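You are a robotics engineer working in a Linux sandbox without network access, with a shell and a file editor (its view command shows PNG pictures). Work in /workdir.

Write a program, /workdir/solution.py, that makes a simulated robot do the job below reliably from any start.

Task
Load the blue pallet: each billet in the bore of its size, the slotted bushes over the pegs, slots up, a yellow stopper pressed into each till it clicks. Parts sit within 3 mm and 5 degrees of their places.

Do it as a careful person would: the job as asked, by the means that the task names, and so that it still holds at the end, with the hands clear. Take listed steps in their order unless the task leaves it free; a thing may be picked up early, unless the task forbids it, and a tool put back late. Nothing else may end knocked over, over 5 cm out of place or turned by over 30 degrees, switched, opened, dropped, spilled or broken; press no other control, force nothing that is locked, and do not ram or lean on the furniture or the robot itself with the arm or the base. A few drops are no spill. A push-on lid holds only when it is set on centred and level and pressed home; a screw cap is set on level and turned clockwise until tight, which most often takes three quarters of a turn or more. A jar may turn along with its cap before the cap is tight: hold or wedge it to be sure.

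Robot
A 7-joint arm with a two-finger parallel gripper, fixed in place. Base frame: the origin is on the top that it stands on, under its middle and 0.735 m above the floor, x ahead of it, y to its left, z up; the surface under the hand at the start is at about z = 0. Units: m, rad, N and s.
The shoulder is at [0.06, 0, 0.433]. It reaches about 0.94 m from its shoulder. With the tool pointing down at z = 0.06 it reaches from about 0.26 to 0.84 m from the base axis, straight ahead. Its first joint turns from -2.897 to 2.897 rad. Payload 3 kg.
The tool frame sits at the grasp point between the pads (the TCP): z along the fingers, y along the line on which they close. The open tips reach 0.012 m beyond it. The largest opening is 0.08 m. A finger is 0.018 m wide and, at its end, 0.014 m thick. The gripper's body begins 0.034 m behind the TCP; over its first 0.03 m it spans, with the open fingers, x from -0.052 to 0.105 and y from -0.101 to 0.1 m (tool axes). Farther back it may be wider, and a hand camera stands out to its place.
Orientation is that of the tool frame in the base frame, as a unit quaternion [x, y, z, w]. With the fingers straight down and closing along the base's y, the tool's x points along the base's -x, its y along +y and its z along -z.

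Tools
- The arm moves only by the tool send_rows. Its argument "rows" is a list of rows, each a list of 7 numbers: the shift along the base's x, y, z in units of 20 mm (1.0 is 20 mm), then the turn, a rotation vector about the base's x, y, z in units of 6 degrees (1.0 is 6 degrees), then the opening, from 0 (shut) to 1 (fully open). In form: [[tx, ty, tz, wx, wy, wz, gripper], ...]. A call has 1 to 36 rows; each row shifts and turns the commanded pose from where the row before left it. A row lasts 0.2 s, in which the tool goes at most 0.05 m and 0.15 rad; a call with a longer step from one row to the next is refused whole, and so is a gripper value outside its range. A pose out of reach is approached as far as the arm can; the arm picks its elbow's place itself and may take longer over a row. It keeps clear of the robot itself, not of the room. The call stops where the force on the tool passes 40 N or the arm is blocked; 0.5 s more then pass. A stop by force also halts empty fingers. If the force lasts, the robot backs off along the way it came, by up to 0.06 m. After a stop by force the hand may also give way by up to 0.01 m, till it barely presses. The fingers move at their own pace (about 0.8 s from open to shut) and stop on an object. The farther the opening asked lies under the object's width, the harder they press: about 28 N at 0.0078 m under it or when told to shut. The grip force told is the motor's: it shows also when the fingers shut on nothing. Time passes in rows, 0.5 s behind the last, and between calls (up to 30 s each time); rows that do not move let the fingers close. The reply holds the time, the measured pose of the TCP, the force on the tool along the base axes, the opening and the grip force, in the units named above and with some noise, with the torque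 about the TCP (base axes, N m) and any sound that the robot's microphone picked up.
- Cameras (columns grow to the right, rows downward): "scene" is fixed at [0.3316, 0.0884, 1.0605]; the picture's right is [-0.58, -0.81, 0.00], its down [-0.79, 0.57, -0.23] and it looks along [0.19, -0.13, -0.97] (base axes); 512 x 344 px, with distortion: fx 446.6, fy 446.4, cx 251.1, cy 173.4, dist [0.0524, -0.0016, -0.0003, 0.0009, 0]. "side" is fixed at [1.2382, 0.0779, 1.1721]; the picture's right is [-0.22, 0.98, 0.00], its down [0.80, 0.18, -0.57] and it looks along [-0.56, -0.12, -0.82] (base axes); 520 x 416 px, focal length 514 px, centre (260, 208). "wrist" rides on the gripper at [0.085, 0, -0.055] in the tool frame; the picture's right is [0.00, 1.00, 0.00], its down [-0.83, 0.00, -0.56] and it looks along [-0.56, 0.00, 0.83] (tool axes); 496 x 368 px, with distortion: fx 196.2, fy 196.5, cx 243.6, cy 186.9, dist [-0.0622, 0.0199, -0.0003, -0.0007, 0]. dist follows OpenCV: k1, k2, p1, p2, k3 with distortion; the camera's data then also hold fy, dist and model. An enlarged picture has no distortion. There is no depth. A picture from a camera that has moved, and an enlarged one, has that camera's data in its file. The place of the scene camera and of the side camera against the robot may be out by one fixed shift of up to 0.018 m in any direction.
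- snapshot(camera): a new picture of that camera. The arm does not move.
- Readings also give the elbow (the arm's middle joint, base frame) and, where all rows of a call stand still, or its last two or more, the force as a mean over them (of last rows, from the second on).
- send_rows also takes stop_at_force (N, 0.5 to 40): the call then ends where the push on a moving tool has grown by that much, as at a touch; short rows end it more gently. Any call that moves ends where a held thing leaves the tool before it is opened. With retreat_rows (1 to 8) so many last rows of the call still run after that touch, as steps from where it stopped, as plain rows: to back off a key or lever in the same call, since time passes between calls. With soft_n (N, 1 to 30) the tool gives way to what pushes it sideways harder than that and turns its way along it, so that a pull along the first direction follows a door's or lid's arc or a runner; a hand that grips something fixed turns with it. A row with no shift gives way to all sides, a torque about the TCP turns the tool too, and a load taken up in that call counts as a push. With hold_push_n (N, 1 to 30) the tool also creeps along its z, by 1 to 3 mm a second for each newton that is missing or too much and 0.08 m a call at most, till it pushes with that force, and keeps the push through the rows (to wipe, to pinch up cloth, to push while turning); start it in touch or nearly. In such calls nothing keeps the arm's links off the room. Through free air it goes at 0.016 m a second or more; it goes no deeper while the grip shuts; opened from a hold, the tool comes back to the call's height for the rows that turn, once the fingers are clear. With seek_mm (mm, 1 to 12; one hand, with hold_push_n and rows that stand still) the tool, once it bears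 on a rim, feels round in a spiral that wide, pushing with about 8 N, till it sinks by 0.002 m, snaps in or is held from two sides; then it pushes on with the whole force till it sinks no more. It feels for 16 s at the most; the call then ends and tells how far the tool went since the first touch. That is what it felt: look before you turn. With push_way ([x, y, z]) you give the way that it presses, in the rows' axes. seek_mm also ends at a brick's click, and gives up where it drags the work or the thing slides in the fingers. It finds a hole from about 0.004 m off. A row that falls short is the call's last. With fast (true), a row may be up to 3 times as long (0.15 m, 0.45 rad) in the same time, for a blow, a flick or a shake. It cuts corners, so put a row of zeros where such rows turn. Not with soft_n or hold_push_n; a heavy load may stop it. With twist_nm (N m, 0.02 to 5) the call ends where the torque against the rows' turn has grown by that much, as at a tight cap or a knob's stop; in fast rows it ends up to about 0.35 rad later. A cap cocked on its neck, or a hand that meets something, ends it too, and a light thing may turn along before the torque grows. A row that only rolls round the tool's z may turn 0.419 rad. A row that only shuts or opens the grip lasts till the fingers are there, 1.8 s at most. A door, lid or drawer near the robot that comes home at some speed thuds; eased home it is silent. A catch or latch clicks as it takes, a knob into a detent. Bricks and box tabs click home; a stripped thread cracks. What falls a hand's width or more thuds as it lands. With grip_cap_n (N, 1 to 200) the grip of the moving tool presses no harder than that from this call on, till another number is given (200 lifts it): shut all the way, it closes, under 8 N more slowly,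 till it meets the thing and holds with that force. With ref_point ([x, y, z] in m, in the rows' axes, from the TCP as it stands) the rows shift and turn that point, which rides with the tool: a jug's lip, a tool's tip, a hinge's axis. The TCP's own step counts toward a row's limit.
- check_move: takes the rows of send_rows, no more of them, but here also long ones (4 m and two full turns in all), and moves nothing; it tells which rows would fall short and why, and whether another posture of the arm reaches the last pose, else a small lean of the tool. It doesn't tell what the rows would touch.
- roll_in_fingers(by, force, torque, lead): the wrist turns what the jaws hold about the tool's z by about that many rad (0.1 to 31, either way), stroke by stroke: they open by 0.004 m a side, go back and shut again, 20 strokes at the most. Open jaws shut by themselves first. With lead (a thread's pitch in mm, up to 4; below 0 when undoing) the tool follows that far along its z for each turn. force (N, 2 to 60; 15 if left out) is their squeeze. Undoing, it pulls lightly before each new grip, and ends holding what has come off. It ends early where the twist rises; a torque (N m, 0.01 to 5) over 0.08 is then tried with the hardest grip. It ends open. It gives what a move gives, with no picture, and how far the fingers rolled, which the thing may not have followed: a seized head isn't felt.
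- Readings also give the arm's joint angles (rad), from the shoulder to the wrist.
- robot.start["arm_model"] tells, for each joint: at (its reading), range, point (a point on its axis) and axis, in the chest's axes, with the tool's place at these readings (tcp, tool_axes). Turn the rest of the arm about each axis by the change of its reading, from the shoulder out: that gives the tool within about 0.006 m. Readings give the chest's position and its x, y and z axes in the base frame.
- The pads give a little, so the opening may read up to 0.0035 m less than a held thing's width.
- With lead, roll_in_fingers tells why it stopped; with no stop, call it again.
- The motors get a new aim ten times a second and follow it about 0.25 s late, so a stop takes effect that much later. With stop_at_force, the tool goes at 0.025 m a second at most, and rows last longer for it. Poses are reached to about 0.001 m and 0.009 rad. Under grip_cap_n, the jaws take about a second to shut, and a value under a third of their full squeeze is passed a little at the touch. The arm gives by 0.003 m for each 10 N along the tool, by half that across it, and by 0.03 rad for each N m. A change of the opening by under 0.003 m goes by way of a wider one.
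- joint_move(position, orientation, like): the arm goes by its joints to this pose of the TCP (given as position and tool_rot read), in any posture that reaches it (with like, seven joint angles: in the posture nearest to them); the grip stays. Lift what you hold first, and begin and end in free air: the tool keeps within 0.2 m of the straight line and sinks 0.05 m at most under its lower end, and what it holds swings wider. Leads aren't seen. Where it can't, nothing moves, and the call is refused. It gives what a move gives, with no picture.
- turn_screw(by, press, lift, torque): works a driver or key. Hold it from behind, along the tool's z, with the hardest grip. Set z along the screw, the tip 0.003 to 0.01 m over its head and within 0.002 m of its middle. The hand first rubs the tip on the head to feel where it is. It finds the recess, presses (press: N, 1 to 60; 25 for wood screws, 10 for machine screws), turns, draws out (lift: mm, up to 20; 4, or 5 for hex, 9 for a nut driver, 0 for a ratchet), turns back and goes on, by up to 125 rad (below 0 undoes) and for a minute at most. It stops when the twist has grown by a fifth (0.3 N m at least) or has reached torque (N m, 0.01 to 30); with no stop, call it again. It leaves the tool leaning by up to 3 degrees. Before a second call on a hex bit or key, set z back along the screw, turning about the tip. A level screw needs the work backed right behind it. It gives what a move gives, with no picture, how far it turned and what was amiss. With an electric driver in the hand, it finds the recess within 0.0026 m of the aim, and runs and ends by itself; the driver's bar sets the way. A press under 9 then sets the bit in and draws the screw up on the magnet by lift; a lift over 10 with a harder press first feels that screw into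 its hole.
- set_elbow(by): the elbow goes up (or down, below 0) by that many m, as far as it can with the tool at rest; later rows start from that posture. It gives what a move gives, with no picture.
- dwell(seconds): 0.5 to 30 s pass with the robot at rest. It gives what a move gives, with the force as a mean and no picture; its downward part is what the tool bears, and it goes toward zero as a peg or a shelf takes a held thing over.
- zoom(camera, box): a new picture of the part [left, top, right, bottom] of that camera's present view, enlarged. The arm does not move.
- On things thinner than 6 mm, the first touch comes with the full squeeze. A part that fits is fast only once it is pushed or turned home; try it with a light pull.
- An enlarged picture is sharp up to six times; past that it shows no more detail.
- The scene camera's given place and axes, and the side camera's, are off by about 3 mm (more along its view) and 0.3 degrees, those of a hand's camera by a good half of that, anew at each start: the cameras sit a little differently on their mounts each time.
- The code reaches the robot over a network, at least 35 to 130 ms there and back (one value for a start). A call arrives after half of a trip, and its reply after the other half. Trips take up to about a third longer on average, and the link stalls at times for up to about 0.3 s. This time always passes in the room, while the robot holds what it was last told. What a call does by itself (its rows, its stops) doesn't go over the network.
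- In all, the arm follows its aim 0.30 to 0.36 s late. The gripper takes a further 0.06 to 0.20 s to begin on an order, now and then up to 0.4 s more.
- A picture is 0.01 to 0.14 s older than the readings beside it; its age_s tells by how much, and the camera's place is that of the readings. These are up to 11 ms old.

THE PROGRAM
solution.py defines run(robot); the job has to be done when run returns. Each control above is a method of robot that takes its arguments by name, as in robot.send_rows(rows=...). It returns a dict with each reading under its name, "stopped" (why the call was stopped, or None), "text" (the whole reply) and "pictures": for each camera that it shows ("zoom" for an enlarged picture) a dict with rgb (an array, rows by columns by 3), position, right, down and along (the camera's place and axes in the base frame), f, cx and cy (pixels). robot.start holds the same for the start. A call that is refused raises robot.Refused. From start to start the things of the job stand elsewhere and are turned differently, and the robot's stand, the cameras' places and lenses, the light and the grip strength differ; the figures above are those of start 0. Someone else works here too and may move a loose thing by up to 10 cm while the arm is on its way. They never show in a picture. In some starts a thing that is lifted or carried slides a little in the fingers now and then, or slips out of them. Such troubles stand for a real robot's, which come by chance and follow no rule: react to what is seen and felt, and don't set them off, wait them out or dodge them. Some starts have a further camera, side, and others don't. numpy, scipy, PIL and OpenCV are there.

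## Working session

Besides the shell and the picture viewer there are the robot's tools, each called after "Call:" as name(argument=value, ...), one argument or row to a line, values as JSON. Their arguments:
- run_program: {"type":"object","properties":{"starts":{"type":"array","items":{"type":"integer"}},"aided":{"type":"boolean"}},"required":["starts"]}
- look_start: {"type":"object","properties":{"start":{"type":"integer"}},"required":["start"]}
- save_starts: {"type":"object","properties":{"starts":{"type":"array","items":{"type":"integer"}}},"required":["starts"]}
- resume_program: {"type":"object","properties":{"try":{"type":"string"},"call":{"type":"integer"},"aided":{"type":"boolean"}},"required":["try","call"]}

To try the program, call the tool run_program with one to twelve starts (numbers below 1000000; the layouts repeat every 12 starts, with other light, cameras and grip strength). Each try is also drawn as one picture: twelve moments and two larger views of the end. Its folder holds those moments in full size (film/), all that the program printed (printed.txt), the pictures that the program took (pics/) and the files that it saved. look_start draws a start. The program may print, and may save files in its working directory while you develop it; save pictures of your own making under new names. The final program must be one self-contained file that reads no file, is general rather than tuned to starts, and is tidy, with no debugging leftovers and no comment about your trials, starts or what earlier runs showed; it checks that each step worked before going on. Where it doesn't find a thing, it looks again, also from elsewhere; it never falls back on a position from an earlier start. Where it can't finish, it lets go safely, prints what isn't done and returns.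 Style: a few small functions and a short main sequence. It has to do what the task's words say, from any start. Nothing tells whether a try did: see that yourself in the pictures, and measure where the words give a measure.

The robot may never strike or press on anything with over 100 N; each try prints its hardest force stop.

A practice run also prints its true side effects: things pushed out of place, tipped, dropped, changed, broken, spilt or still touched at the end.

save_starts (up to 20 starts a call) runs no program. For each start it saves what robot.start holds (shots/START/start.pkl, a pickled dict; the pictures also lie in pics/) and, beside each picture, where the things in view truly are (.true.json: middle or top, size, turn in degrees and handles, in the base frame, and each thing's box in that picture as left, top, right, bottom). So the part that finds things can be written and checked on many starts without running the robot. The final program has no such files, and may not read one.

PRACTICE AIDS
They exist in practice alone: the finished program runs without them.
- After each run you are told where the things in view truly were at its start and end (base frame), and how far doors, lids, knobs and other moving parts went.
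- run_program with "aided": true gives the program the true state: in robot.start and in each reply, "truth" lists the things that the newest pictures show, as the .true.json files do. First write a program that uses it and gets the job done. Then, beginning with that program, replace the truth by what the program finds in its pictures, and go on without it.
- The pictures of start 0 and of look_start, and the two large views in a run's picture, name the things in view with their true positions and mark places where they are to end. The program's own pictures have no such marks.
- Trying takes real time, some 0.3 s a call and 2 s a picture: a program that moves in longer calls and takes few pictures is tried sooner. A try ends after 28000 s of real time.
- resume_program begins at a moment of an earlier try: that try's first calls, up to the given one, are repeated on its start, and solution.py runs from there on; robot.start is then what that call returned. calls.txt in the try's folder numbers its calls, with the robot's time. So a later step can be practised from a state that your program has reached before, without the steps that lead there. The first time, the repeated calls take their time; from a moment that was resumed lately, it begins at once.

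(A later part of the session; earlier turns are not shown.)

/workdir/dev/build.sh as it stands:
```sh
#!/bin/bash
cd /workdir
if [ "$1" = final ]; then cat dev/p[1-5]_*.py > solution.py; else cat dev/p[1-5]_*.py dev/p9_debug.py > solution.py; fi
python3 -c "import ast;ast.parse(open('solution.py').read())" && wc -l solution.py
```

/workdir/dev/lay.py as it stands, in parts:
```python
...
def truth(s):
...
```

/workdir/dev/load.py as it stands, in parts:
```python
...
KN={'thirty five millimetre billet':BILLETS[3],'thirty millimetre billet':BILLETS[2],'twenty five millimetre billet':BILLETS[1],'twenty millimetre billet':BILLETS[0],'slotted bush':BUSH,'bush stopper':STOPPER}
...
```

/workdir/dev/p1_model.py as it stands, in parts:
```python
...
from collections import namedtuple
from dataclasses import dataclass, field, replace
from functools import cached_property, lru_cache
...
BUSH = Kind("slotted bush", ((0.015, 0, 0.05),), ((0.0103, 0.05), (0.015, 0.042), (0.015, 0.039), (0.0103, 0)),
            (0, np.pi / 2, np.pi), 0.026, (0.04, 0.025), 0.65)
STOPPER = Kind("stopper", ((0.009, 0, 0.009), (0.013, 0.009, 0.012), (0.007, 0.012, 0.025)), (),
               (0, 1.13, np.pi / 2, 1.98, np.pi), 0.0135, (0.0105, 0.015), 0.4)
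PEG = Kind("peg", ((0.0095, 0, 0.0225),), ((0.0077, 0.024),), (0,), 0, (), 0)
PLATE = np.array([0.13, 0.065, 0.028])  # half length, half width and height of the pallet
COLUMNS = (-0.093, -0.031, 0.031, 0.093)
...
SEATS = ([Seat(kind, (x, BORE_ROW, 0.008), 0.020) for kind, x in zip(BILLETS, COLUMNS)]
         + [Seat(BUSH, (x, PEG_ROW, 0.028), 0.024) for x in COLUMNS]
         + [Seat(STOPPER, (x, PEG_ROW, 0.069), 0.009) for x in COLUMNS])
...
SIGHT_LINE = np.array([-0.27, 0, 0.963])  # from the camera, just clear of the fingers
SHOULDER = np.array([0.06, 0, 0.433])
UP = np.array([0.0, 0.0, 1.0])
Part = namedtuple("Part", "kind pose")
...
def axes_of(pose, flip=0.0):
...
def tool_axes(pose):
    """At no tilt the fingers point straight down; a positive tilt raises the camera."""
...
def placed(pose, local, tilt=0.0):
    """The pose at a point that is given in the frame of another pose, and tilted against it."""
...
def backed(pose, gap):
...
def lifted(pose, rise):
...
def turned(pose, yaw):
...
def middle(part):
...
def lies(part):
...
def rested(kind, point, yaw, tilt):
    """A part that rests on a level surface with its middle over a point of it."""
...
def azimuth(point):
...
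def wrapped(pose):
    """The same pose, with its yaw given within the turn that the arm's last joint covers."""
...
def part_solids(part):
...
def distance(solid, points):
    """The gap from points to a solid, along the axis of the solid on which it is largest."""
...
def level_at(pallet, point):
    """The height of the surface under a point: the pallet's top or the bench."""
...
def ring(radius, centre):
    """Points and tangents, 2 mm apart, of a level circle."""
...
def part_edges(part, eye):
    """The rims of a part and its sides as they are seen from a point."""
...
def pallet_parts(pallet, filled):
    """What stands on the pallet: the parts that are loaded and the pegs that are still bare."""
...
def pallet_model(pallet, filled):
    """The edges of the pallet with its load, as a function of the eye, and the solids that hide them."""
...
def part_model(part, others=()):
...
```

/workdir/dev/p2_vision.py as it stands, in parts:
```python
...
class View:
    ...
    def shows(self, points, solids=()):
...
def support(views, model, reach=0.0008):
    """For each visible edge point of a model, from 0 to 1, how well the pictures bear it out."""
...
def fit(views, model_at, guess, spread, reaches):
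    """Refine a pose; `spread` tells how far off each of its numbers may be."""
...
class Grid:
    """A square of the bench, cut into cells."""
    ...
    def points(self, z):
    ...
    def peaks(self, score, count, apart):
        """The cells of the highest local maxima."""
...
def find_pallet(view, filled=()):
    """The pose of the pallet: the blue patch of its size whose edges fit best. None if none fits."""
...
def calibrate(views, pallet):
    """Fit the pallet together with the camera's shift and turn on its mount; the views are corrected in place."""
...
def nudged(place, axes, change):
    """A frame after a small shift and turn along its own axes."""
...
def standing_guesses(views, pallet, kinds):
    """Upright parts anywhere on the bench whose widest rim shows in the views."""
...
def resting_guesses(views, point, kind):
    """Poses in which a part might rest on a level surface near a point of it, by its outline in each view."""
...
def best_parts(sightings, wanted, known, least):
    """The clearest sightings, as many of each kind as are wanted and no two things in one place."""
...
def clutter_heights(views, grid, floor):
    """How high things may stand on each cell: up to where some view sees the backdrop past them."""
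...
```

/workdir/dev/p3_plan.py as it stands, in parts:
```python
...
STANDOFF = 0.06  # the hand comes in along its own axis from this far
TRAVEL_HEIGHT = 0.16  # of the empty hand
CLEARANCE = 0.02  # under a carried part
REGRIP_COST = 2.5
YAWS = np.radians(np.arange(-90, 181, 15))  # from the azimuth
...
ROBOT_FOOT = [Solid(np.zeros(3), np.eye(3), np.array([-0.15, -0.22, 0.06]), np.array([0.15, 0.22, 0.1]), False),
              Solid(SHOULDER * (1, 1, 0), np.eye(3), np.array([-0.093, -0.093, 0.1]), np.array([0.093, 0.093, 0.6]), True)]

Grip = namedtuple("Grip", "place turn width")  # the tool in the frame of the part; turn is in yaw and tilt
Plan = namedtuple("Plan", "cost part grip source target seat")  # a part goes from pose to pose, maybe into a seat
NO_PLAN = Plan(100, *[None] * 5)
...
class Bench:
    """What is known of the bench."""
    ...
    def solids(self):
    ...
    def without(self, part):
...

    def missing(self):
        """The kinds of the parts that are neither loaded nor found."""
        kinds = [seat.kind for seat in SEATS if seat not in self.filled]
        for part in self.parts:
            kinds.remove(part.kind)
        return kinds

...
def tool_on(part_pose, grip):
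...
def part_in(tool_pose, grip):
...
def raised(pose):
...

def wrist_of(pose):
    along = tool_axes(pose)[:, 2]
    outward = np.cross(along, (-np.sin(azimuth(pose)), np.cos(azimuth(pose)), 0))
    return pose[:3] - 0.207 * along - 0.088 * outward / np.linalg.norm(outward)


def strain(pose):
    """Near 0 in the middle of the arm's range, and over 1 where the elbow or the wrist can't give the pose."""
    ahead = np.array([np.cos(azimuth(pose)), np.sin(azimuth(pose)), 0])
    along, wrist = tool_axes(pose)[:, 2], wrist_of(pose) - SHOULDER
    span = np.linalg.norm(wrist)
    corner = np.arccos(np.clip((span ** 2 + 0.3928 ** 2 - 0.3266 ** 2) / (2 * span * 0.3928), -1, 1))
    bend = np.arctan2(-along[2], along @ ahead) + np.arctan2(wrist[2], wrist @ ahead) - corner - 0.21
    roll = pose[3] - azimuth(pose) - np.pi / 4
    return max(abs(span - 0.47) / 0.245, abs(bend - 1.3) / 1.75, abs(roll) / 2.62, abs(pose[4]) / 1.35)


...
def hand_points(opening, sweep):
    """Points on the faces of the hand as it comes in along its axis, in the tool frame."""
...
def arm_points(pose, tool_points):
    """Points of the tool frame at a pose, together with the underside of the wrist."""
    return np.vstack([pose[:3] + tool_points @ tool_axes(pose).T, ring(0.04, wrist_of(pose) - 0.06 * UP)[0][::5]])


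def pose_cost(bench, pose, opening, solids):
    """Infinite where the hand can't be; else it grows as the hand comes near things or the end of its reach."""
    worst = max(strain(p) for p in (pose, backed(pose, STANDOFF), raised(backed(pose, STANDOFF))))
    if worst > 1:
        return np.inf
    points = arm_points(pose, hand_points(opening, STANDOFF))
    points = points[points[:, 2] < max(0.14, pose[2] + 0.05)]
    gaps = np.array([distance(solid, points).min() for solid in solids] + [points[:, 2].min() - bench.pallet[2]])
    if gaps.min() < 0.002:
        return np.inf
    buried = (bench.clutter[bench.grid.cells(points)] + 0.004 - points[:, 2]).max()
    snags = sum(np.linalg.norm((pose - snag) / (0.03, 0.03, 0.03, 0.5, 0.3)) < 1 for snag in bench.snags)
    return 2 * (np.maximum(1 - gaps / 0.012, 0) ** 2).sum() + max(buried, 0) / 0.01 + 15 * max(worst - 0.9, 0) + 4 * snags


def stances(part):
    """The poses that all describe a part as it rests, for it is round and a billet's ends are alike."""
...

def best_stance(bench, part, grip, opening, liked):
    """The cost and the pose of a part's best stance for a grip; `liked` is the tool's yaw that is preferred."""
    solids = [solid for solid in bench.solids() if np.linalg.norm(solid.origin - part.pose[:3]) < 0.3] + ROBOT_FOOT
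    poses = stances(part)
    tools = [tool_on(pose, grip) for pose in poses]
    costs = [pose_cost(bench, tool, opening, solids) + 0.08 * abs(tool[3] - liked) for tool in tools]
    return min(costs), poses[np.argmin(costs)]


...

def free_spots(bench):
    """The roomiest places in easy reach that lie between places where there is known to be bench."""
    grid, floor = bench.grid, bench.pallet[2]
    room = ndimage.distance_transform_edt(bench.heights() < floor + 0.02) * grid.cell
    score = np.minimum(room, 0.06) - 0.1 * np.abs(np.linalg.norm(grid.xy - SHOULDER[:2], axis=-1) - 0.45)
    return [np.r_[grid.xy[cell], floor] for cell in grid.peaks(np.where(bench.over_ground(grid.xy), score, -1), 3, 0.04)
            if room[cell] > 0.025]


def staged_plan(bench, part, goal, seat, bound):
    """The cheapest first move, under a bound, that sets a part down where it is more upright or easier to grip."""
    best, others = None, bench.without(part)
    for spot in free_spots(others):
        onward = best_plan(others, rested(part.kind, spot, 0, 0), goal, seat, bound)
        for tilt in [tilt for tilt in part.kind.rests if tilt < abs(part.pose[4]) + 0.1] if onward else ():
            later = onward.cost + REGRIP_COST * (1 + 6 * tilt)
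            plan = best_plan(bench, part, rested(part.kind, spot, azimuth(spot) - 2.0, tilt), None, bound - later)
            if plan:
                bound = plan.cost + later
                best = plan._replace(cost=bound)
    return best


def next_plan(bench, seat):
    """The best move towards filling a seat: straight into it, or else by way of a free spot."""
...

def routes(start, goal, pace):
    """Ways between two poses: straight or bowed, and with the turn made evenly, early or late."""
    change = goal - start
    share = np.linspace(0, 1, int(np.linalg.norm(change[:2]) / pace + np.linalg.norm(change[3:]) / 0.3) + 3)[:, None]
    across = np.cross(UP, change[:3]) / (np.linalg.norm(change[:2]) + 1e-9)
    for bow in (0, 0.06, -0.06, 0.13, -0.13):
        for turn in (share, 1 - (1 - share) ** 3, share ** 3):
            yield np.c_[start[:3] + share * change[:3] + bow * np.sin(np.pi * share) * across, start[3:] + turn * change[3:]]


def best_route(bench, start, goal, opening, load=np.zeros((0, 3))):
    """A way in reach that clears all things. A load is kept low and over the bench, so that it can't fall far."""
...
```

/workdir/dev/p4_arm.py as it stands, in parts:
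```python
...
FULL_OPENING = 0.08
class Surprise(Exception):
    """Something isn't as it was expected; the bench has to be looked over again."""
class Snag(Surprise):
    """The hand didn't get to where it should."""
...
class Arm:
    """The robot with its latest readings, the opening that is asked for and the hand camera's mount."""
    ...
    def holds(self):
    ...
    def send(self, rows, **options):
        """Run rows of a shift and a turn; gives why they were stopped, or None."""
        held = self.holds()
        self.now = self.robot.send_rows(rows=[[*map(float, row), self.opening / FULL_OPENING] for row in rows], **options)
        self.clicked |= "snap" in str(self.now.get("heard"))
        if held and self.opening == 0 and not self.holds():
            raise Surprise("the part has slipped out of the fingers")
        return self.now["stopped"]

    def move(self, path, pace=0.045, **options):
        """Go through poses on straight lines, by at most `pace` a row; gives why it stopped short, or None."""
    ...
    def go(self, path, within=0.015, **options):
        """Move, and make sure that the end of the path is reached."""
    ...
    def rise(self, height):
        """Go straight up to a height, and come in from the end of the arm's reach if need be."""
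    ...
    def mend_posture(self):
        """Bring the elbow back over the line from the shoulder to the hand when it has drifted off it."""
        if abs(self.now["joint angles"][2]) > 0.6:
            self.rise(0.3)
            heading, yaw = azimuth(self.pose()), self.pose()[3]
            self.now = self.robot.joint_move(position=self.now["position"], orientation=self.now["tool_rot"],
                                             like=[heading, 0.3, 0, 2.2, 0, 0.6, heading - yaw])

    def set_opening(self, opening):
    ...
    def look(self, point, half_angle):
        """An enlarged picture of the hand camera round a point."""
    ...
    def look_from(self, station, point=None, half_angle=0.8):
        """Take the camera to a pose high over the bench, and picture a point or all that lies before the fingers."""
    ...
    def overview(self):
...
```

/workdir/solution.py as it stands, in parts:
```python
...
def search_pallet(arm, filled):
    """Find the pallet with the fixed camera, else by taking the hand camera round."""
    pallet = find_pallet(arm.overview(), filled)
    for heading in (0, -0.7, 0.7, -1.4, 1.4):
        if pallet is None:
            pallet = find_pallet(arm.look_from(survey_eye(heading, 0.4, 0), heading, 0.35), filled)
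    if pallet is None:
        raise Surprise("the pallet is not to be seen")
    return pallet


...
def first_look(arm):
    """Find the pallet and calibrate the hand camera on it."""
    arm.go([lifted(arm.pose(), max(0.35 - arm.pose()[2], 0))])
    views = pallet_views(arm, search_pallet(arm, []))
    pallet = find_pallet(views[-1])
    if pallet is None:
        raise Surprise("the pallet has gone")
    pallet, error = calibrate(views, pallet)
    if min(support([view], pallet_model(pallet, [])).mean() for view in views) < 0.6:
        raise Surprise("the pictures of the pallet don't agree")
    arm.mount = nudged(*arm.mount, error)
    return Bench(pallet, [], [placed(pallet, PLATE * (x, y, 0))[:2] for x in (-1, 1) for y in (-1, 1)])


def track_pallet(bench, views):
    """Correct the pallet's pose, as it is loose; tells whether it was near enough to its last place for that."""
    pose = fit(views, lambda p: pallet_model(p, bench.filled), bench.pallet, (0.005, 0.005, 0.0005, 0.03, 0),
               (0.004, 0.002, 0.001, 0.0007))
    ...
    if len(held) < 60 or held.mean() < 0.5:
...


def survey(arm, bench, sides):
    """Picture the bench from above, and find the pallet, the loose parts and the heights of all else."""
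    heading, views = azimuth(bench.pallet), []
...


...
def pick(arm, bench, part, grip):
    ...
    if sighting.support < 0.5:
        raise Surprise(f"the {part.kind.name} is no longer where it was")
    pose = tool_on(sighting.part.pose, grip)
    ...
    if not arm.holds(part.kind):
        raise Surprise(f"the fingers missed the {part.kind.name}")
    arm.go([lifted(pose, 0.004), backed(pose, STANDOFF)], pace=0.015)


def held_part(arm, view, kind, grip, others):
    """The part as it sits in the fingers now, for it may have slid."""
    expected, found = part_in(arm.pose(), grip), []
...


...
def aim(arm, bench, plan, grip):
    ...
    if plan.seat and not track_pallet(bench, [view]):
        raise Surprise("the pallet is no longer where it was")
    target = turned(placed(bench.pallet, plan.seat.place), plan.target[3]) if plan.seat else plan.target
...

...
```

```bash
cd /workdir; cat > dev/p5_job.py <<'E'


# ---------------------------------------------------------------- looking over the bench

SURVEY_HEIGHT = 0.42
SURVEY_LINE = ((0.24, 0.35), (0.38, 0.35), (0.52, 0.3), (0.62, 0.05))  # the camera's radius and tilt
SURVEY_SIDES = ((0.1, -0.1), (0.2, 0, -0.2), (0.3, 0.1, -0.1, -0.3))  # wider each time that a part is missed
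COARSE, FINE = (0.003, 0.002, 0.001), (0.004, 0.002, 0.001, 0.0007)  # how far edges are sought, round by round


def survey_stations(heading, sides):
    """Poses of the camera to and fro over the bench."""
    return [placed((*SHOULDER[:2], SURVEY_HEIGHT, heading, 0), (min(radius, np.sqrt(0.63 ** 2 - side ** 2)), side, 0), tilt)
            for index, side in enumerate(sides) for radius, tilt in SURVEY_LINE[::(-1) ** index]]


def pallet_views(arm, pallet):
    aims = [np.r_[pallet[:3] + UP * PLATE[2], azimuth(pallet) + yaw, tilt]
            for yaw, tilt in ((2.9, 0.15), (1.5, 0), (-1.3, 0), (0, 0.35))]
    return [arm.look_from(np.r_[aim[:3] - 0.27 * tool_axes(aim) @ SIGHT_LINE, aim[3:]]) for aim in aims]


def search_pallet(arm):
    """Find the pallet with the fixed camera, else by taking the hand camera round."""
    pallet = find_pallet(arm.overview())
    for heading in (0, -0.7, 0.7, -1.4, 1.4):
        if pallet is None:
            pallet = find_pallet(arm.look_from(survey_stations(heading, [0])[1]))
    if pallet is None:
        raise Surprise("the pallet is not to be seen")
    return pallet


def first_look(arm):
    """Find the pallet and calibrate the hand camera on it."""
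    arm.rise(0.35)
    views = pallet_views(arm, search_pallet(arm))
    pallet = find_pallet(views[-1])
    if pallet is None:
        raise Surprise("the pallet has gone")
    pallet, error = calibrate(views, pallet)
    if min(support([view], pallet_model(pallet, [])).mean() for view in views) < 0.6:
        raise Surprise("the pictures of the pallet don't agree")
    arm.mount = nudged(*arm.mount, error)
    return Bench(pallet, Grid(pallet, 0.55, 0.004), [placed(pallet, PLATE * (x, y, 0))[:2] for x in (-1, 1) for y in (-1, 1)])


def track_pallet(bench, views):
    """Correct the pallet's pose, as it is loose; tells whether it was near enough to its last place for that."""
    pose = fit(views, lambda p: pallet_model(p, bench.filled), bench.pallet, (0.005, 0.005, 0.0005, 0.03, 0), FINE)
    held = support(views, pallet_model(pose, bench.filled))
    if len(held) < 60 or held.mean() < 0.5:
        return False
    bench.pallet = pose
    return True


def regain_pallet(bench, views):
    """Track the pallet, and seek it in one view after the other if it has been moved."""
    for view in views:
        if track_pallet(bench, views):
            return
        found = find_pallet(view, bench.filled)
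        if found is not None:
            bench.pallet = np.r_[found[:2], bench.pallet[2], found[3:]]
    raise Surprise("the pallet is not to be seen")


def clutter_beside_parts(bench, heights):
    floor = bench.pallet[2]
    gaps = np.min([distance(solid, bench.grid.points(floor + 0.01)) for solid in bench.solids()], 0)
    return np.where(gaps < 0.012, floor, heights)


def suspects(bench):
    """Where to look for a missing part: at small things that are new, then on the pallet, then at old ones."""
    floor = bench.pallet[2]
    weights = (bench.clutter > floor) * np.where(ndimage.maximum_filter(bench.fixtures, 3) > floor, 0.5, 1)
    score = ndimage.gaussian_filter(weights, 1.5) - ndimage.gaussian_filter(weights, 8)
    places = [(score[cell], np.r_[bench.grid.xy[cell], floor]) for cell in bench.grid.peaks(score, 6, 0.03)]
    places += [(0.45, placed(bench.pallet, PLATE * (x, 0, 1))[:3]) for x in (-0.5, 0.5)]
    return [point for _, point in sorted(places, key=lambda place: -place[0])]


def seat_sighting(views, bench, seat, kind):
    """A part of some kind that stands in a seat, however far it is in."""
    others = pallet_model(bench.pallet, [other for other in bench.filled if other != seat])[1]
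    guesses = [Part(kind, lifted(placed(bench.pallet, seat.place), rise)) for rise in np.arange(0, seat.depth, 0.004)]
    return max((refine(views, guess, others, FINE[1:], rise=0.004) for guess in guesses), key=lambda found: found.evidence)


def inspect(bench, views, point):
    """The missing parts that close views of a place show, in whatever way they rest there."""
    kinds, others = list(dict.fromkeys(bench.missing())), bench.solids()
    sightings = [refine(views, guess, others, COARSE) for kind in kinds for guess in resting_guesses(views, point, kind)
                 if abs(level_at(bench.pallet, middle(guess)) - point[2]) < 0.01]
    sightings += [seat_sighting(views, bench, seat, kind) for seat in bench.open_seats() for kind in kinds]
    known = bench.parts + [part for part in pallet_parts(bench.pallet, bench.filled) if part.kind is not PEG]
    return best_parts(sightings, bench.missing(), known, 0.58)


def survey(arm, bench, sides):
    """Picture the bench from above, and find the pallet, the loose parts and the heights of all else."""
    stations = survey_stations(azimuth(bench.pallet), sides)
    views = [arm.look_from(station) for station in stations]
    regain_pallet(bench, views)
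    first, known, bench.parts = bench.fixtures is None, bench.parts, []
    others, heights = bench.solids(), clutter_heights(views, bench.grid, bench.pallet[2])
    guesses = standing_guesses(views, bench.pallet, list(dict.fromkeys(bench.missing())))
    sightings = [refine(views, guess, others, COARSE) for guess in guesses]
    bench.parts = [part for part in best_parts(sightings, bench.missing(), [], 0.6)
                   if first or any(np.linalg.norm(part.pose - turned(old.pose, 0)) < 0.005 for old in known)]
    bench.clutter = clutter_beside_parts(bench, heights)
    bench.fixtures = bench.clutter if first else bench.fixtures
    for point in suspects(bench):
        clear = [station for station, view in zip(stations, views) if view.shows(point, view.blinds)]
        if bench.missing() and clear:
            nearest = sorted(clear, key=lambda station: np.linalg.norm(station[:3] - point))[:3]
            bench.parts += inspect(bench, [arm.look_from(station, point, 0.25) for station in nearest], point)
    bench.parts += best_parts(sightings, bench.missing(), bench.parts, 0.6)
    bench.clutter = clutter_beside_parts(bench, heights)
    bench.ground += [part.pose[:2] for part in bench.parts]


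def take_stock(arm, bench):
    """Survey the bench, more widely each time, until no part is missing."""
    for sides in SURVEY_SIDES:
        arm.mend_posture()
        survey(arm, bench, sides)
        if not bench.missing():
            bench.fixtures = bench.clutter
            return


def is_home(views, bench, seat, within):
    part, held, _ = seat_sighting(views, bench, seat, seat.kind)
    return held > 0.45 and part.pose[2] - placed(bench.pallet, seat.place)[2] < within


def check_pallet(arm, bench):
    """Look at the pallet from four sides; only the seats whose parts are seen to be home count as filled."""
    views = pallet_views(arm, bench.pallet)
    regain_pallet(bench, views)
    bench.filled = [seat for seat in bench.filled if is_home(views, bench, seat, 0.0025)]


# ---------------------------------------------------------------- handling

def pick(arm, bench, plan):
    """Look at a part from close by and grip it where it is now; gives that pose of it."""
    part, grip = Part(plan.part.kind, plan.source), plan.grip
    arm.mend_posture()
    arm.opening = grip.width + 0.016
    arm.go(best_route(bench, arm.pose(), backed(tool_on(part.pose, grip), STANDOFF), arm.opening))
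    sighting = refine([arm.look(middle(part), 0.45)], part, bench.solids(), FINE)
    if sighting.support < (0.5 if lies(part) else 0.6):
        raise Surprise(f"the {part.kind.name} is no longer where it was")
    pose = tool_on(sighting.part.pose, grip)
    arm.go([backed(pose, STANDOFF - 0.01), pose], within=0.003, pace=0.01, soft_n=20, stop_at_force=6)
    arm.set_opening(0)
    if abs(arm.now["width"] + 0.001 - grip.width) > 0.003:
        raise Snag(f"the fingers missed the {part.kind.name}")
    return sighting.part.pose


def carry(arm, bench, kind, grip, target):
    """Take the held part off its place and bring it to a pose."""
    pose = arm.pose()
    part = Part(kind, part_in(pose, grip))
    load = (part_edges(part, pose[:3])[0] - pose[:3]) @ tool_axes(pose)
    clear = lifted(pose, 0.004)
    if level_at(bench.pallet, middle(part)) == bench.pallet[2]:
        clear = backed(clear, CLEARANCE - 0.004)
    arm.go([clear, *best_route(bench, clear, tool_on(target, grip), grip.width, load)], pace=0.025)


def held_part(arm, view, kind, grip):
    """The part as it sits in the fingers now, for it may have slid."""
    expected, found = part_in(arm.pose(), grip), []
    for slide in (0, 0.004, 0.008, 0.012):
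        pose = fit([view], lambda p: part_model(Part(kind, p)), lifted(expected, -slide),
                   (0.002, 0.002, 0.004, 0, 0.06), COARSE + (0.0005, 0.0005))
        found.append((support([view], part_model(Part(kind, pose)), 0.0005).mean(), pose))
    held, pose = max(found, key=lambda pair: pair[0])
    return Part(kind, pose if held > 0.4 else expected)


def aim(arm, bench, plan):
    """Hover over the target, measure the grip and the seat in one picture and line up; gives the plan anew."""
    kind, seat, target, height = plan.part.kind, plan.seat, plan.target, plan.seat.depth if plan.seat else 0
    carry(arm, bench, kind, plan.grip, lifted(target, height + CLEARANCE))
    view = arm.look(target[:3] + UP * (height + CLEARANCE), 0.6)
    part, pose = held_part(arm, view, kind, plan.grip), arm.pose()
    grip = plan.grip._replace(place=(pose[:3] - part.pose[:3]) @ axes_of(part.pose), turn=pose[3:] - part.pose[3:])
    if seat:
        view.blinds += part_solids(part)
        if not track_pallet(bench, [view]):
            raise Surprise("the pallet is no longer where it was")
        target = turned(placed(bench.pallet, seat.place), target[3])
    arm.go([tool_on(lifted(target, height + 0.004), grip)], within=0.005, pace=0.005, soft_n=20, stop_at_force=6)
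    return plan._replace(grip=grip, target=target)


def lower(arm, plan):
    """Lower the held part until it bears. Press a stopper till it clicks, and feel for the hole if a part sticks."""
    def stuck():
        return part_in(arm.pose(), plan.grip)[2] - plan.target[2] > 0.007

    snaps, arm.clicked = bool(plan.seat) and plan.part.kind is STOPPER, False
    arm.move([tool_on(lifted(plan.target, -0.008), plan.grip)], pace=0.003, soft_n=5, stop_at_force=15 if snaps else 7)
    if plan.seat and (not arm.clicked if snaps else stuck()):
        arm.send(np.zeros((5, 6)), hold_push_n=25 if snaps else 10, seek_mm=4, push_way=[0, 0, -1])
    if stuck() and not arm.clicked:
        raise Snag(f"the {plan.part.kind.name} doesn't go down")


def let_go(arm):
    arm.set_opening(min(max(arm.now["width"] + 0.009, arm.opening), FULL_OPENING))
    arm.move([backed(arm.pose(), STANDOFF)], pace=0.015)


def deliver(arm, bench, plan):
    """Bring the held part to its target, unless it already stands in it, and let go of it there."""
    if not plan.seat or np.linalg.norm(part_in(arm.pose(), plan.grip)[:2] - plan.target[:2]) > 0.003:
        plan = aim(arm, bench, plan)
    lower(arm, plan)
    let_go(arm)
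    if not plan.seat:
        bench.parts.append(Part(plan.part.kind, plan.target))
        return
    view = arm.look(plan.target[:3] + UP * 0.03, 0.6)
    track_pallet(replace(bench, filled=bench.filled + [plan.seat]), [view])
    if not is_home([view], bench, plan.seat, 0.004):
        raise Surprise(f"the {plan.part.kind.name} isn't home")
    bench.filled.append(plan.seat)


def carry_out(arm, bench, plan):
    """Pick and place a part. If it can't be placed it is put back, and a pose that gave trouble is noted."""
    bench.parts, source = bench.without(plan.part).parts, None
    try:
        source = pick(arm, bench, plan)
        deliver(arm, bench, plan)
    except Surprise as surprise:
        if isinstance(surprise, Snag):
            bench.snags.append(tool_on(plan.source if source is None else plan.target, plan.grip))
        if source is not None and arm.holds():
            deliver(arm, bench, plan._replace(target=source, seat=None))
        raise


def load_pallet(arm, bench):
    """Fill the seats in their order, passing over any for which there is no part or no way."""
    for seat in SEATS:
        for _ in range(6):
            plan = seat in bench.open_seats() and next_plan(bench, seat)
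            if not plan:
                break
            carry_out(arm, bench, plan)


def free_hand(arm):
    """Set down whatever is still held, let go and draw back."""
    with suppress(Surprise):
        if arm.holds():
            arm.move([lifted(arm.pose(), -arm.pose()[2])], pace=0.005, stop_at_force=5)
    let_go(arm)
    arm.rise(TRAVEL_HEIGHT)


def run(robot):
    arm, bench, patience = Arm(robot), None, 15
    while patience > 0 and (bench is None or bench.open_seats()):
        try:
            bench = bench or first_look(arm)
            take_stock(arm, bench)
            load_pallet(arm, bench)
            check_pallet(arm, bench)
            patience -= 5
        except (Surprise, robot.Refused) as surprise:
            print(f"Looking again: {surprise}")
            free_hand(arm)
            patience -= 1
    undone = [seat.kind.name for seat in SEATS if bench is None or seat not in bench.filled]
    print(f"Not loaded: {', '.join(undone)}" if undone else "The pallet is loaded.")
E
python3 - <<'E'
p='/workdir/dev/p3_plan.py'; s=open(p).read()
s=s.replace('''    def missing(self):''','''    def open_seats(self):
        """The seats that can take a part now; a stopper's has to wait for its bush."""
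        return [seat for index, seat in enumerate(SEATS) if seat not in self.filled
                and (seat.kind is not STOPPER or SEATS[index - len(COLUMNS)] in self.filled)]

    def missing(self):''')
open(p,'w').write(s)
p='/workdir/dev/p1_model.py'; s=open(p).read()
s=s.replace("from dataclasses import","from contextlib import suppress\nfrom dataclasses import")
open(p,'w').write(s)
p='/workdir/dev/p4_arm.py'; s=open(p).read()
s=s.replace('''        if held and self.opening == 0 and not self.holds():''','''        if held and self.opening == 0 and (not self.holds() or "left the tool" in str(self.now["stopped"])):''')
s=s.replace('''            self.now = self.robot.joint_move(position=self.now["position"], orientation=self.now["tool_rot"],
                                             like=[heading, 0.3, 0, 2.2, 0, 0.6, heading - yaw])''','''            with suppress(self.robot.Refused):
                self.now = self.robot.joint_move(position=self.now["position"], orientation=self.now["tool_rot"],
                                                 like=[heading, 0.3, 0, 2.2, 0, 0.6, heading - yaw])''')
open(p,'w').write(s)
E
cat > dev/p9_debug.py <<'E'


# ---- development only
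import time as _t, traceback as _tb, pickle as _pk
np.set_printoptions(precision=4,suppress=True,linewidth=200)
_L=[]; _S={}
def _log(*a): _L.append(' '.join(str(x) for x in a))
class _Proxy:
    def __init__(s,r): s.r=r; s.start=r.start; s.Refused=r.Refused; s.n=0; s.truth=None
    def __getattr__(s,name):
        def call(**k):
            o=getattr(s.r,name)(**k); s.n+=1
            if o.get('truth'): s.truth=o['truth']
            opt={a:b for a,b in k.items() if a not in('rows','position','orientation','like')}
            if name=='zoom': _log('  #%d zoom'%s.n,k['box'])
            elif 'position' in o: _log('  #%d t%.0f'%(s.n,o.get('time',0)),name[:4],len(k.get('rows',[])),opt,o['position'],'w',o['width'],'F',o['contact_force'],'J',np.round(o['joint angles'],1).tolist(),o.get('heard') or '',('STOP '+o['stopped'][:110]) if o['stopped'] else '')
            else: _log('  #%d'%s.n,name,o['text'][:200])
            return o
        return call
def _wrap(name,show):
    f=globals()[name]
    def g(*a,**k):
        t=_t.process_time(); r=f(*a,**k)
        try:
            m=show(r,*a)
            if m is not None: _log(name,m,'(%.1fs)'%(_t.process_time()-t))
        except Exception as e: _log(name,'logfail',repr(e))
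        return r
    globals()[name]=g
def _true(p):
    T=[x for x in _S['r'].truth or [] if 'centre' in x]
    if not T: return ''
    x=min(T,key=lambda x:np.linalg.norm(np.array(x['centre'])-middle(p)))
    return 'est-true %s'%np.round((middle(p)-x['centre'])*1000,1)
def _g(g): return 'grip %s %s'%(np.round(g.place*1000,1),np.round(np.degrees(g.turn),1))
def _p(p): return '%s%s'%(p.kind.name[:2],np.round(p.pose,3).tolist())
_wrap('next_plan',lambda r,b,s:' '.join(map(str,('\n== %s cost %.2f'%(r.part.kind.name,r.cost),r.source,_g(r.grip),r.target,'SEAT' if r.seat else 'STAGE'))) if r else '\n== NO PLAN '+s.kind.name)
_wrap('survey',lambda r,arm,b,*a:([_p(p) for p in b.parts],'MISSING',[k.name for k in b.missing()]))
_wrap('suspects',lambda r,b:np.round(r,3).tolist() if b.missing() else None)
_wrap('inspect',lambda r,b,v,pt:(pt,[_p(p) for p in r]))
_wrap('best_parts',lambda r,s,w,k,least:[(_p(x.part),round(float(x.support),2),int(x.evidence)) for x in sorted(s,key=lambda x:-x.evidence)[:3]] if least<0.6 else None)
_wrap('calibrate',lambda r,*a:(r[0],r[1]*1000))
_wrap('track_pallet',lambda r,b,v:(r,b.pallet,round(float(support(v,pallet_model(b.pallet,b.filled)).mean()),2)))
def _held(r,arm,view,kind,grip):
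    pose=arm.pose(); g=grip._replace(place=(pose[:3]-r.pose[:3])@axes_of(r.pose),turn=pose[3:]-r.pose[3:])
    return _g(g),'was',_g(grip),round(float(support([view],part_model(r),0.0005).mean()),2),_true(r)
_wrap('held_part',_held)
_wrap('lower',lambda r,arm,plan:('rise %.1f'%(1000*(part_in(arm.pose(),plan.grip)[2]-plan.target[2])),arm.clicked))
def _home(r,v,b,seat,within):
    p,h,_=seat_sighting(v,b,seat,seat.kind); return r,seat.kind.name[:2],'views',len(v),'sup %.2f'%h,'off',np.round(1000*(p.pose-placed(b.pallet,seat.place))[:3],1).tolist()
_wrap('is_home',_home)
_wrap('best_route',lambda r,*a:('z',[int(p[2]*1000) for p in r],'strain %.2f'%max(map(strain,r))))
_refine=refine
def refine(views,part,others,reaches,**k):
    r=_refine(views,part,others,reaches,**k)
    if len(reaches)>3:
        alt=''
        if part.kind in (BUSH,STOPPER):
            f=Part(part.kind,placed(part.pose,UP*part.kind.stack[-1][2],np.pi)); q=_refine(views,f,others,reaches); alt='flipped %.2f/%d'%(q.support,q.evidence)
        _log('refine',part.kind.name[:2],np.round((r.part.pose-part.pose)*1000,1),'%.2f/%d'%(r.support,r.evidence),alt,_true(r.part))
    return r
_print=print
def print(*a): _print(*a); _log('!!',*a)
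_run=run
def run(robot):
    _S['r']=_Proxy(robot)
    try: _run(_S['r'])
    except Exception: print(_tb.format_exc()[-900:])
    finally: open('log.txt','w').write('\n'.join(_L)+'\n')
E
cat > dev/t3.py <<'E'
exec(open('dev/lay.py').read().split("if __name__")[0])
PAL={0:(.54,-.025,0),1:(.364,-.4,-.785),2:(.54,-.025,0),3:(.40,.36,.785),4:(.54,-.025,0),5:(.49,-.025,0),6:(.44,.03,0),7:(.49,.03,0),8:(.33,.36,.785),9:(.54,-.025,0),10:(.44,-.025,0),11:(.54,-.025,0)}
def bench_of(s):
    T=truth(s); P=np.array([*PAL[s][:2],0,PAL[s][2],0.])
    b=Bench(P,Grid(P,.55,.004),[placed(P, PLATE * (x, y, 0))[:2] for x in (-1, 1) for y in (-1, 1)])
    b.parts=[Part(KN[t['name']],np.r_[t['centre'][:2],0,0,0]) for t in T if t['name'] in KN]
    b.ground+=[p.pose[:2] for p in b.parts]; b.clutter=np.zeros(b.grid.xy.shape[:2]); return b
def sim(b,seats=SEATS):
    o=[]
    for seat in seats:
        for k in range(6):
            t=time.time(); p=next_plan(b,seat)
            if not p: o.append(seat.kind.name[:2]+':NONE'); break
            b.parts=b.without(p.part).parts
            o.append('%s:%.1f/%d%s'%(seat.kind.name[:2],p.cost,round(np.degrees(p.grip.turn[1])),'' if p.seat else 'S%s%.1f(%.0fs)'%('e' if p.grip.turn[0] else '',p.target[4],time.time()-t)))
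            if p.seat: b.filled.append(seat); break
            b.parts.append(Part(seat.kind,p.target))
    return ' '.join(o)
if len(sys.argv)==1:
    from multiprocessing import Pool
    def one(s): t=time.time(); r=sim(bench_of(s)); return '%d %.0fs %s'%(s,time.time()-t,r)
    with Pool(4) as pool: print('\n'.join(pool.map(one,range(12))))
E
nproc; dev/build.sh; time python3 dev/t3.py
```

```text
2
1193 solution.py
0 8s 20:0.5/0 25:7.0/42S0.0(3s) 25:0.5/0 30:0.6/0 35:0.5/0 sl:0.1/0 sl:0.2/10 sl:0.5/20 sl:0.9/30 st:0.8/0 st:0.8/0 st:1.0/10 st:5.1/42S0.0(2s) st:0.8/0
1 5s 20:0.5/0 25:0.5/0 30:1.1/20 35:0.5/0 sl:0.1/0 sl:0.2/10 sl:0.5/20 sl:0.9/30 st:0.8/0 st:0.8/0 st:0.8/0 st:0.8/0
2 7s 20:0.6/0 25:0.5/0 30:0.5/0 35:3.4/36 sl:0.1/0 sl:0.1/0 sl:0.2/0 sl:0.5/20 st:0.8/0 st:0.8/0 st:0.8/0 st:0.9/0
3 9s 20:0.5/0 25:0.5/0 30:0.5/0 35:0.5/0 sl:0.1/0 sl:0.1/0 sl:0.2/10 sl:0.5/20 st:0.8/0 st:0.9/0 st:2.6/20 st:5.5/42S0.0(2s) st:0.8/0
4 8s 20:0.6/0 25:0.5/0 30:0.5/0 35:3.3/36 sl:0.1/0 sl:0.1/0 sl:0.1/0 sl:0.5/20 st:0.8/0 st:0.8/0 st:0.9/10 st:4.1/30S0.0(2s) st:0.8/0
5 6s 20:0.5/0 25:0.5/0 30:0.5/0 35:0.5/0 sl:0.1/0 sl:0.2/10 sl:0.9/30 sl:4.9/50S0.0(2s) sl:0.1/0 st:0.8/0 st:0.8/0 st:0.9/0 st:1.2/20
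6 8s 20:0.6/10 25:0.6/0 30:0.5/0 35:0.5/0 sl:0.2/10 sl:0.2/0 sl:1.0/30 sl:4.9/50S0.0(2s) sl:0.1/0 st:0.9/10 st:0.8/0 st:1.2/0 st:4.5/36S0.0(2s) st:0.8/0
7 5s 20:0.5/0 25:0.6/0 30:0.5/0 35:0.5/0 sl:0.1/0 sl:0.2/0 sl:0.5/20 sl:0.9/30 st:0.8/0 st:0.8/0 st:0.9/0 st:1.3/20
8 4s 20:0.5/0 25:0.5/0 30:0.5/0 35:0.5/0 sl:0.1/0 sl:0.2/10 sl:0.6/20 sl:1.5/36 st:0.9/0 st:1.0/0 st:1.1/10 st:1.2/20
9 4s 20:0.5/0 25:0.5/0 30:0.5/0 35:0.5/0 sl:0.1/0 sl:0.1/0 sl:0.4/10 sl:0.5/20 st:0.8/0 st:0.9/10 st:0.9/0 st:2.2/20
10 5s 20:0.6/10 25:0.5/0 30:0.5/0 35:0.5/0 sl:0.2/10 sl:0.2/0 sl:1.3/36 sl:6.4/58S0.0(1s) sl:0.1/0 st:0.9/10 st:0.8/0 st:1.2/20 st:4.6/36S0.0(1s) st:0.9/10
11 3s 20:0.6/0 25:0.5/0 30:0.5/0 35:0.5/0 sl:0.1/0 sl:0.2/0 sl:0.2/10 sl:0.9/30 st:0.8/0 st:0.8/0 st:0.9/0 st:1.1/20
real	0m19.722s
user	0m38.186s
sys	0m0.382s
```

```bash
cd /workdir; python3 - <<'E'
p='/workdir/dev/p5_job.py'; s=open(p).read()
s=s.replace('''    track_pallet(replace(bench, filled=bench.filled + [plan.seat]), [view])
    if not is_home([view], bench, plan.seat, 0.004):
        raise Surprise(f"the {plan.part.kind.name} isn't home")
    bench.filled.append(plan.seat)
''','''    bench.filled.append(plan.seat)
    track_pallet(bench, [view])
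    if not is_home([view], bench, plan.seat, 0.004):
        bench.filled.remove(plan.seat)
        raise Surprise(f"the {plan.part.kind.name} isn't home")
''')
open(p,'w').write(s)
E
cat > dev/t10.py <<'E'
exec(open('dev/t3.py').read().split("if len(sys.argv)")[0])
def one(i):
    rng=np.random.default_rng(i); s=i%12; b=bench_of(s); k=[0,1,2,3,4,5,6,7,8,9,10,11,0,3,5,9][i%16]
    for seat in SEATS[:k]:
        b.filled.append(seat); b.parts=b.without(next(p for p in b.parts if p.kind is seat.kind)).parts
    seat=SEATS[k]; mine=[p for p in b.parts if p.kind is seat.kind]; b.parts=[p for p in b.parts if p.kind is not seat.kind]
    while True:
        xy=mine[0].pose[:2]+(b.pallet[:2]-mine[0].pose[:2])*rng.random()+rng.normal(0,.04,2)
        p=rested(seat.kind,(*xy,level_at(b.pallet,xy)),rng.random()*6.28,rng.choice(seat.kind.rests[1:] if seat.kind is STOPPER else [np.pi/2]))
        pts=part_edges(p,UP)[0]
        if min(distance(so,pts).min() for so in b.solids())>-1e-4: break
    b.parts.append(p); gap=min(distance(so,pts).min() for so in b.solids())
    return '%d r%.2f z%.3f yaw%d tilt%.1f gap%d: '%(i,np.linalg.norm(xy-SHOULDER[:2]),p.pose[2],np.degrees(wrapped(p.pose)[3]-azimuth(xy)),p.pose[4],gap*1000)+sim(b,[seat])
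from multiprocessing import Pool
with Pool(2) as pool: print('\n'.join(pool.map(one,range(int(sys.argv[1])))))
E
export OMP_NUM_THREADS=1; time python3 dev/t10.py 32
```

```text
Still running in the background as job /tmp/bash_jobs.1000/87aec0e53689 (pid 3178).
```

```bash
cd /workdir; kill -- -$(cat /tmp/bash_jobs.1000/87aec0e53689/pid); cat /tmp/bash_jobs.1000/87aec0e53689/stdout /tmp/bash_jobs.1000/87aec0e53689/stderr; cat > dev/t10b.py <<'E'
exec(open('dev/t10.py').read().split("from multiprocessing")[0])
import cProfile,pstats
pr=cProfile.Profile(); pr.enable(); print(one(0)); pr.disable(); pstats.Stats(pr).sort_stats('cumtime').print_stats(14)
E
OMP_NUM_THREADS=1 timeout 250 python3 dev/t10b.py | cut -c1-150
```

```text
0 r0.54 z0.038 yaw6 tilt1.6 gap0: 20:7.0/68S0.0(14s) 20:0.5/0
         11131207 function calls (11089759 primitive calls) in 13.765 seconds

   Ordered by: cumulative time
   List reduced from 308 to 14 due to restriction <14>

   ncalls  tottime  percall  cumtime  percall filename:lineno(function)
        1    0.000    0.000   13.784   13.784 <string>:2(one)
        1    0.000    0.000   13.777   13.777 <string>:8(sim)
        2    0.000    0.000   13.777    6.889 <string>:690(next_plan)
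        1    0.000    0.000   13.551   13.551 <string>:676(staged_plan)
       10    0.020    0.002   13.427    1.343 <string>:653(best_plan)
     2238    0.107    0.000   13.356    0.006 <string>:644(best_stance)
    13812    0.247    0.000   10.175    0.001 <string>:597(pose_cost)
    50233    4.015    0.000    4.707    0.000 <string>:131(distance)
87464/46028    0.033    0.000    3.785    0.000 {built-in method builtins.max}
    55248    0.027    0.000    3.761    0.000 <string>:599(<genexpr>)
    41436    0.527    0.000    3.734    0.000 <string>:569(strain)
    44368    0.322    0.000    2.603    0.000 <string>:563(wrist_of)
```

```bash
cd /workdir; python3 - <<'E'
p='/workdir/dev/p3_plan.py'; s=open(p).read()
a=s.index('def wrist_of'); b=s.index('    span = np.linalg.norm(wrist)')
s=s[:a]+'''def arm_lines(pose):
    """The level way from the shoulder to a pose, the tool's axis, and the middle of the wrist."""
    ahead, along = axes_of((0, 0, 0, azimuth(pose), 0))[:, 0], tool_axes(pose)[:, 2]
    outward = (along @ ahead) * UP - along[2] * ahead
    return ahead, along, pose[:3] - 0.207 * along - 0.088 * outward / np.linalg.norm(outward)


def strain(pose):
    """Near 0 in the middle of the arm's range, and over 1 where the elbow or the wrist can't give the pose."""
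    ahead, along, wrist = arm_lines(pose)
    wrist = wrist - SHOULDER
'''+s[b:]
s=s.replace("ring(0.04, wrist_of(pose) - 0.06 * UP)[0][::5]])","arm_lines(pose)[2] + WRIST_UNDERSIDE])")
s=s.replace('''Grip = namedtuple''','''WRIST_UNDERSIDE = ring(0.04, -0.06 * UP)[0][::5]

Grip = namedtuple''').replace("True)]\n\nWRIST","True)]\nWRIST")
a=s.index('    worst = max(strain(p) for p in (pose, backed'); b=s.index('    buried = ')
s=s[:a]+'''    if strain(pose) > 1:
        return np.inf
    points = arm_points(pose, hand_points(opening, STANDOFF))
    points = points[points[:, 2] < max(0.14, pose[2] + 0.05)]
    gaps = [points[:, 2].min() - bench.pallet[2]]
    for solid in solids:
        gaps.append(distance(solid, points).min())
        if min(gaps) < 0.002:
            return np.inf
    worst = max(strain(p) for p in (pose, backed(pose, STANDOFF), raised(backed(pose, STANDOFF))))
'''+s[b:]
s=s.replace('''    return 2 * (np.maximum(1 - gaps / 0.012, 0) ** 2).sum() + max(buried, 0) / 0.01 + 15 * max(worst - 0.9, 0) + 4 * snags''',
'''    tight = sum(max(1 - gap / 0.012, 0) ** 2 for gap in gaps)
    return 2 * tight + max(buried, 0) / 0.01 + 15 * max(worst - 0.9, 0) + 4 * snags if worst < 1 else np.inf''')
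a=s.index('def best_stance'); b=s.index('def free_spots')
s=s[:a]+'''def best_stances(bench, part, margin):
    """A function of a grip and a liked yaw of the tool that gives the cost and the pose of a part's best stance."""
    solids = [solid for solid in bench.solids() if np.linalg.norm(solid.origin - part.pose[:3]) < 0.3] + ROBOT_FOOT
    poses = stances(part)

    def best_stance(grip, liked):
        tools = [tool_on(pose, grip) for pose in poses]
        costs = [pose_cost(bench, tool, grip.width + margin, solids) + 0.08 * abs(tool[3] - liked) for tool in tools]
        return min(costs), poses[np.argmin(costs)]

    return best_stance


def picks(bench, part):
    """The ways to pick a part up, as plans that have no target yet, the cheapest first."""
    best_stance, plans = best_stances(bench.without(part), part, PICK_MARGIN), []
    for cost, grip in (fallen_grips if part.pose[4] else upright_grips)(part.kind):
        pick_cost, source = best_stance(grip, azimuth(part.pose))
        plans.append(Plan(cost + pick_cost, part, grip, source, None, None))
    return sorted(plans, key=lambda plan: plan.cost)


def best_plan(bench, plans, goal, seat, bound):
    """The cheapest way, under a bound, to bring a part to a goal after one of its picks; None if there is none."""
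    best, best_stance = None, best_stances(bench.without(plans[0].part), goal, DROP_MARGIN)
    for plan in plans:
        if plan.cost < bound and (seat is None or not plan.part.pose[4] and plan.grip.turn[1] <= goal.kind.lean):
            drop_cost, target = best_stance(plan.grip, tool_on(plan.source, plan.grip)[3])
            if plan.cost + drop_cost < bound:
                bound = plan.cost + drop_cost
                best = plan._replace(cost=bound, target=target, seat=seat)
    return best


'''+s[b:]
a=s.index('def staged_plan'); b=s.index('def routes')
s=s[:a]+'''def staged_plan(bench, plans, goal, seat, bound):
    """The cheapest first move, under a bound, that sets a part down where it is more upright or easier to grip."""
    part = plans[0].part
    best, others = None, bench.without(part)
    for spot in free_spots(others):
        onward = best_plan(others, picks(others, rested(part.kind, spot, 0, 0)), goal, seat, bound)
        for tilt in [tilt for tilt in part.kind.rests if tilt < abs(part.pose[4]) + 0.1] if onward else ():
            later = onward.cost + REGRIP_COST * (1 + 6 * tilt)
            plan = best_plan(bench, plans, rested(part.kind, spot, azimuth(spot) - 2.0, tilt), None, bound - later)
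            if plan:
                bound = plan.cost + later
                best = plan._replace(cost=bound)
    return best


def next_plan(bench, seat):
    """The best move towards filling a seat: straight into it, or else by way of a free spot."""
    options, best = [picks(bench, part) for part in bench.parts if part.kind is seat.kind], NO_PLAN
    goal = Part(seat.kind, placed(bench.pallet, seat.place))
    for plans in options:
        best = best_plan(bench, plans, goal, seat, best.cost) or best
    for plans in options if best.cost > REGRIP_COST else ():
        best = staged_plan(bench, plans, goal, seat, best.cost) or best
    return best if best.part else None


'''+s[b:]
s=s.replace("REGRIP_COST = 2.5","PICK_MARGIN, DROP_MARGIN = 0.016, 0.009  # by how much the fingers stand wider than the part\nREGRIP_COST = 2.5")
open(p,'w').write(s)
p='/workdir/dev/p5_job.py'; s=open(p).read()
s=s.replace("grip.width + 0.016","grip.width + PICK_MARGIN").replace('arm.now["width"] + 0.009','arm.now["width"] + DROP_MARGIN')
open(p,'w').write(s)
p='/workdir/dev/t10.py'; s=open(p).read()
s=s.replace("while True:","for _ in range(200):").replace("print('\\n'.join(pool.map(one,range(int(sys.argv[1])))))","[print(r,flush=True) for r in pool.imap(one,range(int(sys.argv[1])))]")
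open(p,'w').write(s)
E
export OMP_NUM_THREADS=1; time timeout 400 python3 dev/t10.py 32
```

```text
0 r0.54 z0.038 yaw6 tilt1.6 gap0: 20:7.0/68S0.0(3s) 20:0.5/0
1 r0.47 z0.041 yaw-108 tilt1.6 gap0: 25:6.1/68S0.0(3s) 25:0.5/0
2 r0.66 z0.015 yaw42 tilt1.6 gap0: 30:27.8/-90Se1.6(3s) 30:27.8/-90Se1.6(3s) 30:27.8/-90Se1.6(3s) 30:27.8/-90Se1.6(3s) 30:27.8/-90Se1.6(3s) 30:27.8/-90Se1.6(3s)
3 r0.60 z0.018 yaw38 tilt1.6 gap0: 35:4.1/64S0.0(3s) 35:0.5/0
4 r0.45 z0.043 yaw175 tilt1.6 gap0: sl:27.6/-90Se1.6(2s) sl:4.2/68S0.0(3s) sl:0.1/0
5 r0.16 z0.015 yaw5 tilt1.6 gap0: sl:4.6/-40S0.0(2s) sl:0.0/0
6 r0.48 z0.015 yaw152 tilt1.6 gap0: sl:27.5/-90Se1.6(2s) sl:4.2/68S0.0(3s) sl:0.1/0
7 r0.23 z0.015 yaw-53 tilt1.6 gap0: sl:4.8/-40S0.0(2s) sl:0.1/0
8 r0.39 z0.017 yaw-116 tilt2.0 gap0: st:24.2/104S-1.1(1s) st:5.7/48S0.0(3s) st:0.8/0
9 r0.49 z0.017 yaw-67 tilt2.0 gap0: st:NONE
10 r0.24 z0.017 yaw141 tilt2.0 gap0: st:NONE
11 r0.36 z0.041 yaw6 tilt1.6 gap0: st:NONE
12 r0.66 z0.010 yaw65 tilt1.6 gap0: 20:7.0/64S0.0(3s) 20:0.5/0
13 r0.66 z0.018 yaw194 tilt1.6 gap0: 35:6.2/68S0.0(4s) 35:0.5/0
14 r0.43 z0.015 yaw-32 tilt1.6 gap0: sl:6.1/72S0.0(4s) sl:0.1/0
15 r0.81 z0.017 yaw116 tilt2.0 gap0: st:NONE
16 r0.50 z0.038 yaw-75 tilt1.6 gap0: 20:5.1/64S0.0(3s) 20:0.5/0
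17 r0.49 z0.041 yaw137 tilt1.6 gap0: 25:NONE
18 r0.63 z0.015 yaw-83 tilt1.6 gap0: 30:4.6/64S0.0(5s) 30:0.5/0
19 r0.61 z0.018 yaw160 tilt1.6 gap0: 35:4.6/64S0.0(4s) 35:0.5/0
20 r0.66 z0.015 yaw133 tilt1.6 gap0: sl:4.3/68S0.0(3s) sl:0.1/0
21 r0.42 z0.043 yaw-113 tilt1.6 gap0: sl:NONE
22 r0.30 z0.015 yaw-88 tilt1.6 gap0: sl:4.5/64S0.0(3s) sl:0.1/0
23 r0.31 z0.015 yaw151 tilt1.6 gap0: sl:27.5/96S-1.6(3s) sl:4.3/68S0.0(3s) sl:0.1/0
24 r0.69 z0.013 yaw192 tilt1.6 gap0: st:22.0/88S-1.1(3s) st:5.9/52S0.0(2s) st:0.8/0
25 r0.73 z0.008 yaw193 tilt1.1 gap0: st:5.3/48S0.0(2s) st:0.8/0
26 r0.28 z0.025 yaw-97 tilt3.1 gap0: st:51.9/-168S3.1(6s) st:35.7/152S-2.0(7s) st:22.6/108S-1.1(2s) st:5.4/44S0.0(3s) st:0.8/0
27 r0.51 z0.053 yaw58 tilt3.1 gap0: st:55.4/-176S3.1(5s) st:36.0/164S-2.0(7s) st:37.1/164S-2.0(2s) st:37.1/164S-2.0(2s) st:37.1/164S-2.0(2s) st:37.1/164S-2.0(2s)
28 r0.50 z0.038 yaw13 tilt1.6 gap0: 20:9.4/72S0.0(3s) 20:0.5/0
29 r0.70 z0.018 yaw105 tilt1.6 gap0: 35:4.2/64S0.0(5s) 35:0.5/0
30 r0.36 z0.015 yaw-33 tilt1.6 gap0: sl:28.5/-90Se1.6(2s) sl:5.1/64S0.0(3s) sl:0.1/0
31 r0.56 z0.017 yaw7 tilt2.0 gap0: st:24.1/112S-1.1(2s) st:23.3/108S-1.1(1s) st:23.3/108S-1.1(1s) st:23.3/108S-1.1(1s) st:23.3/108S-1.1(1s) st:23.3/108S-1.1(1s)
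real	1m27.082s
user	2m46.862s
sys	0m1.527s
```

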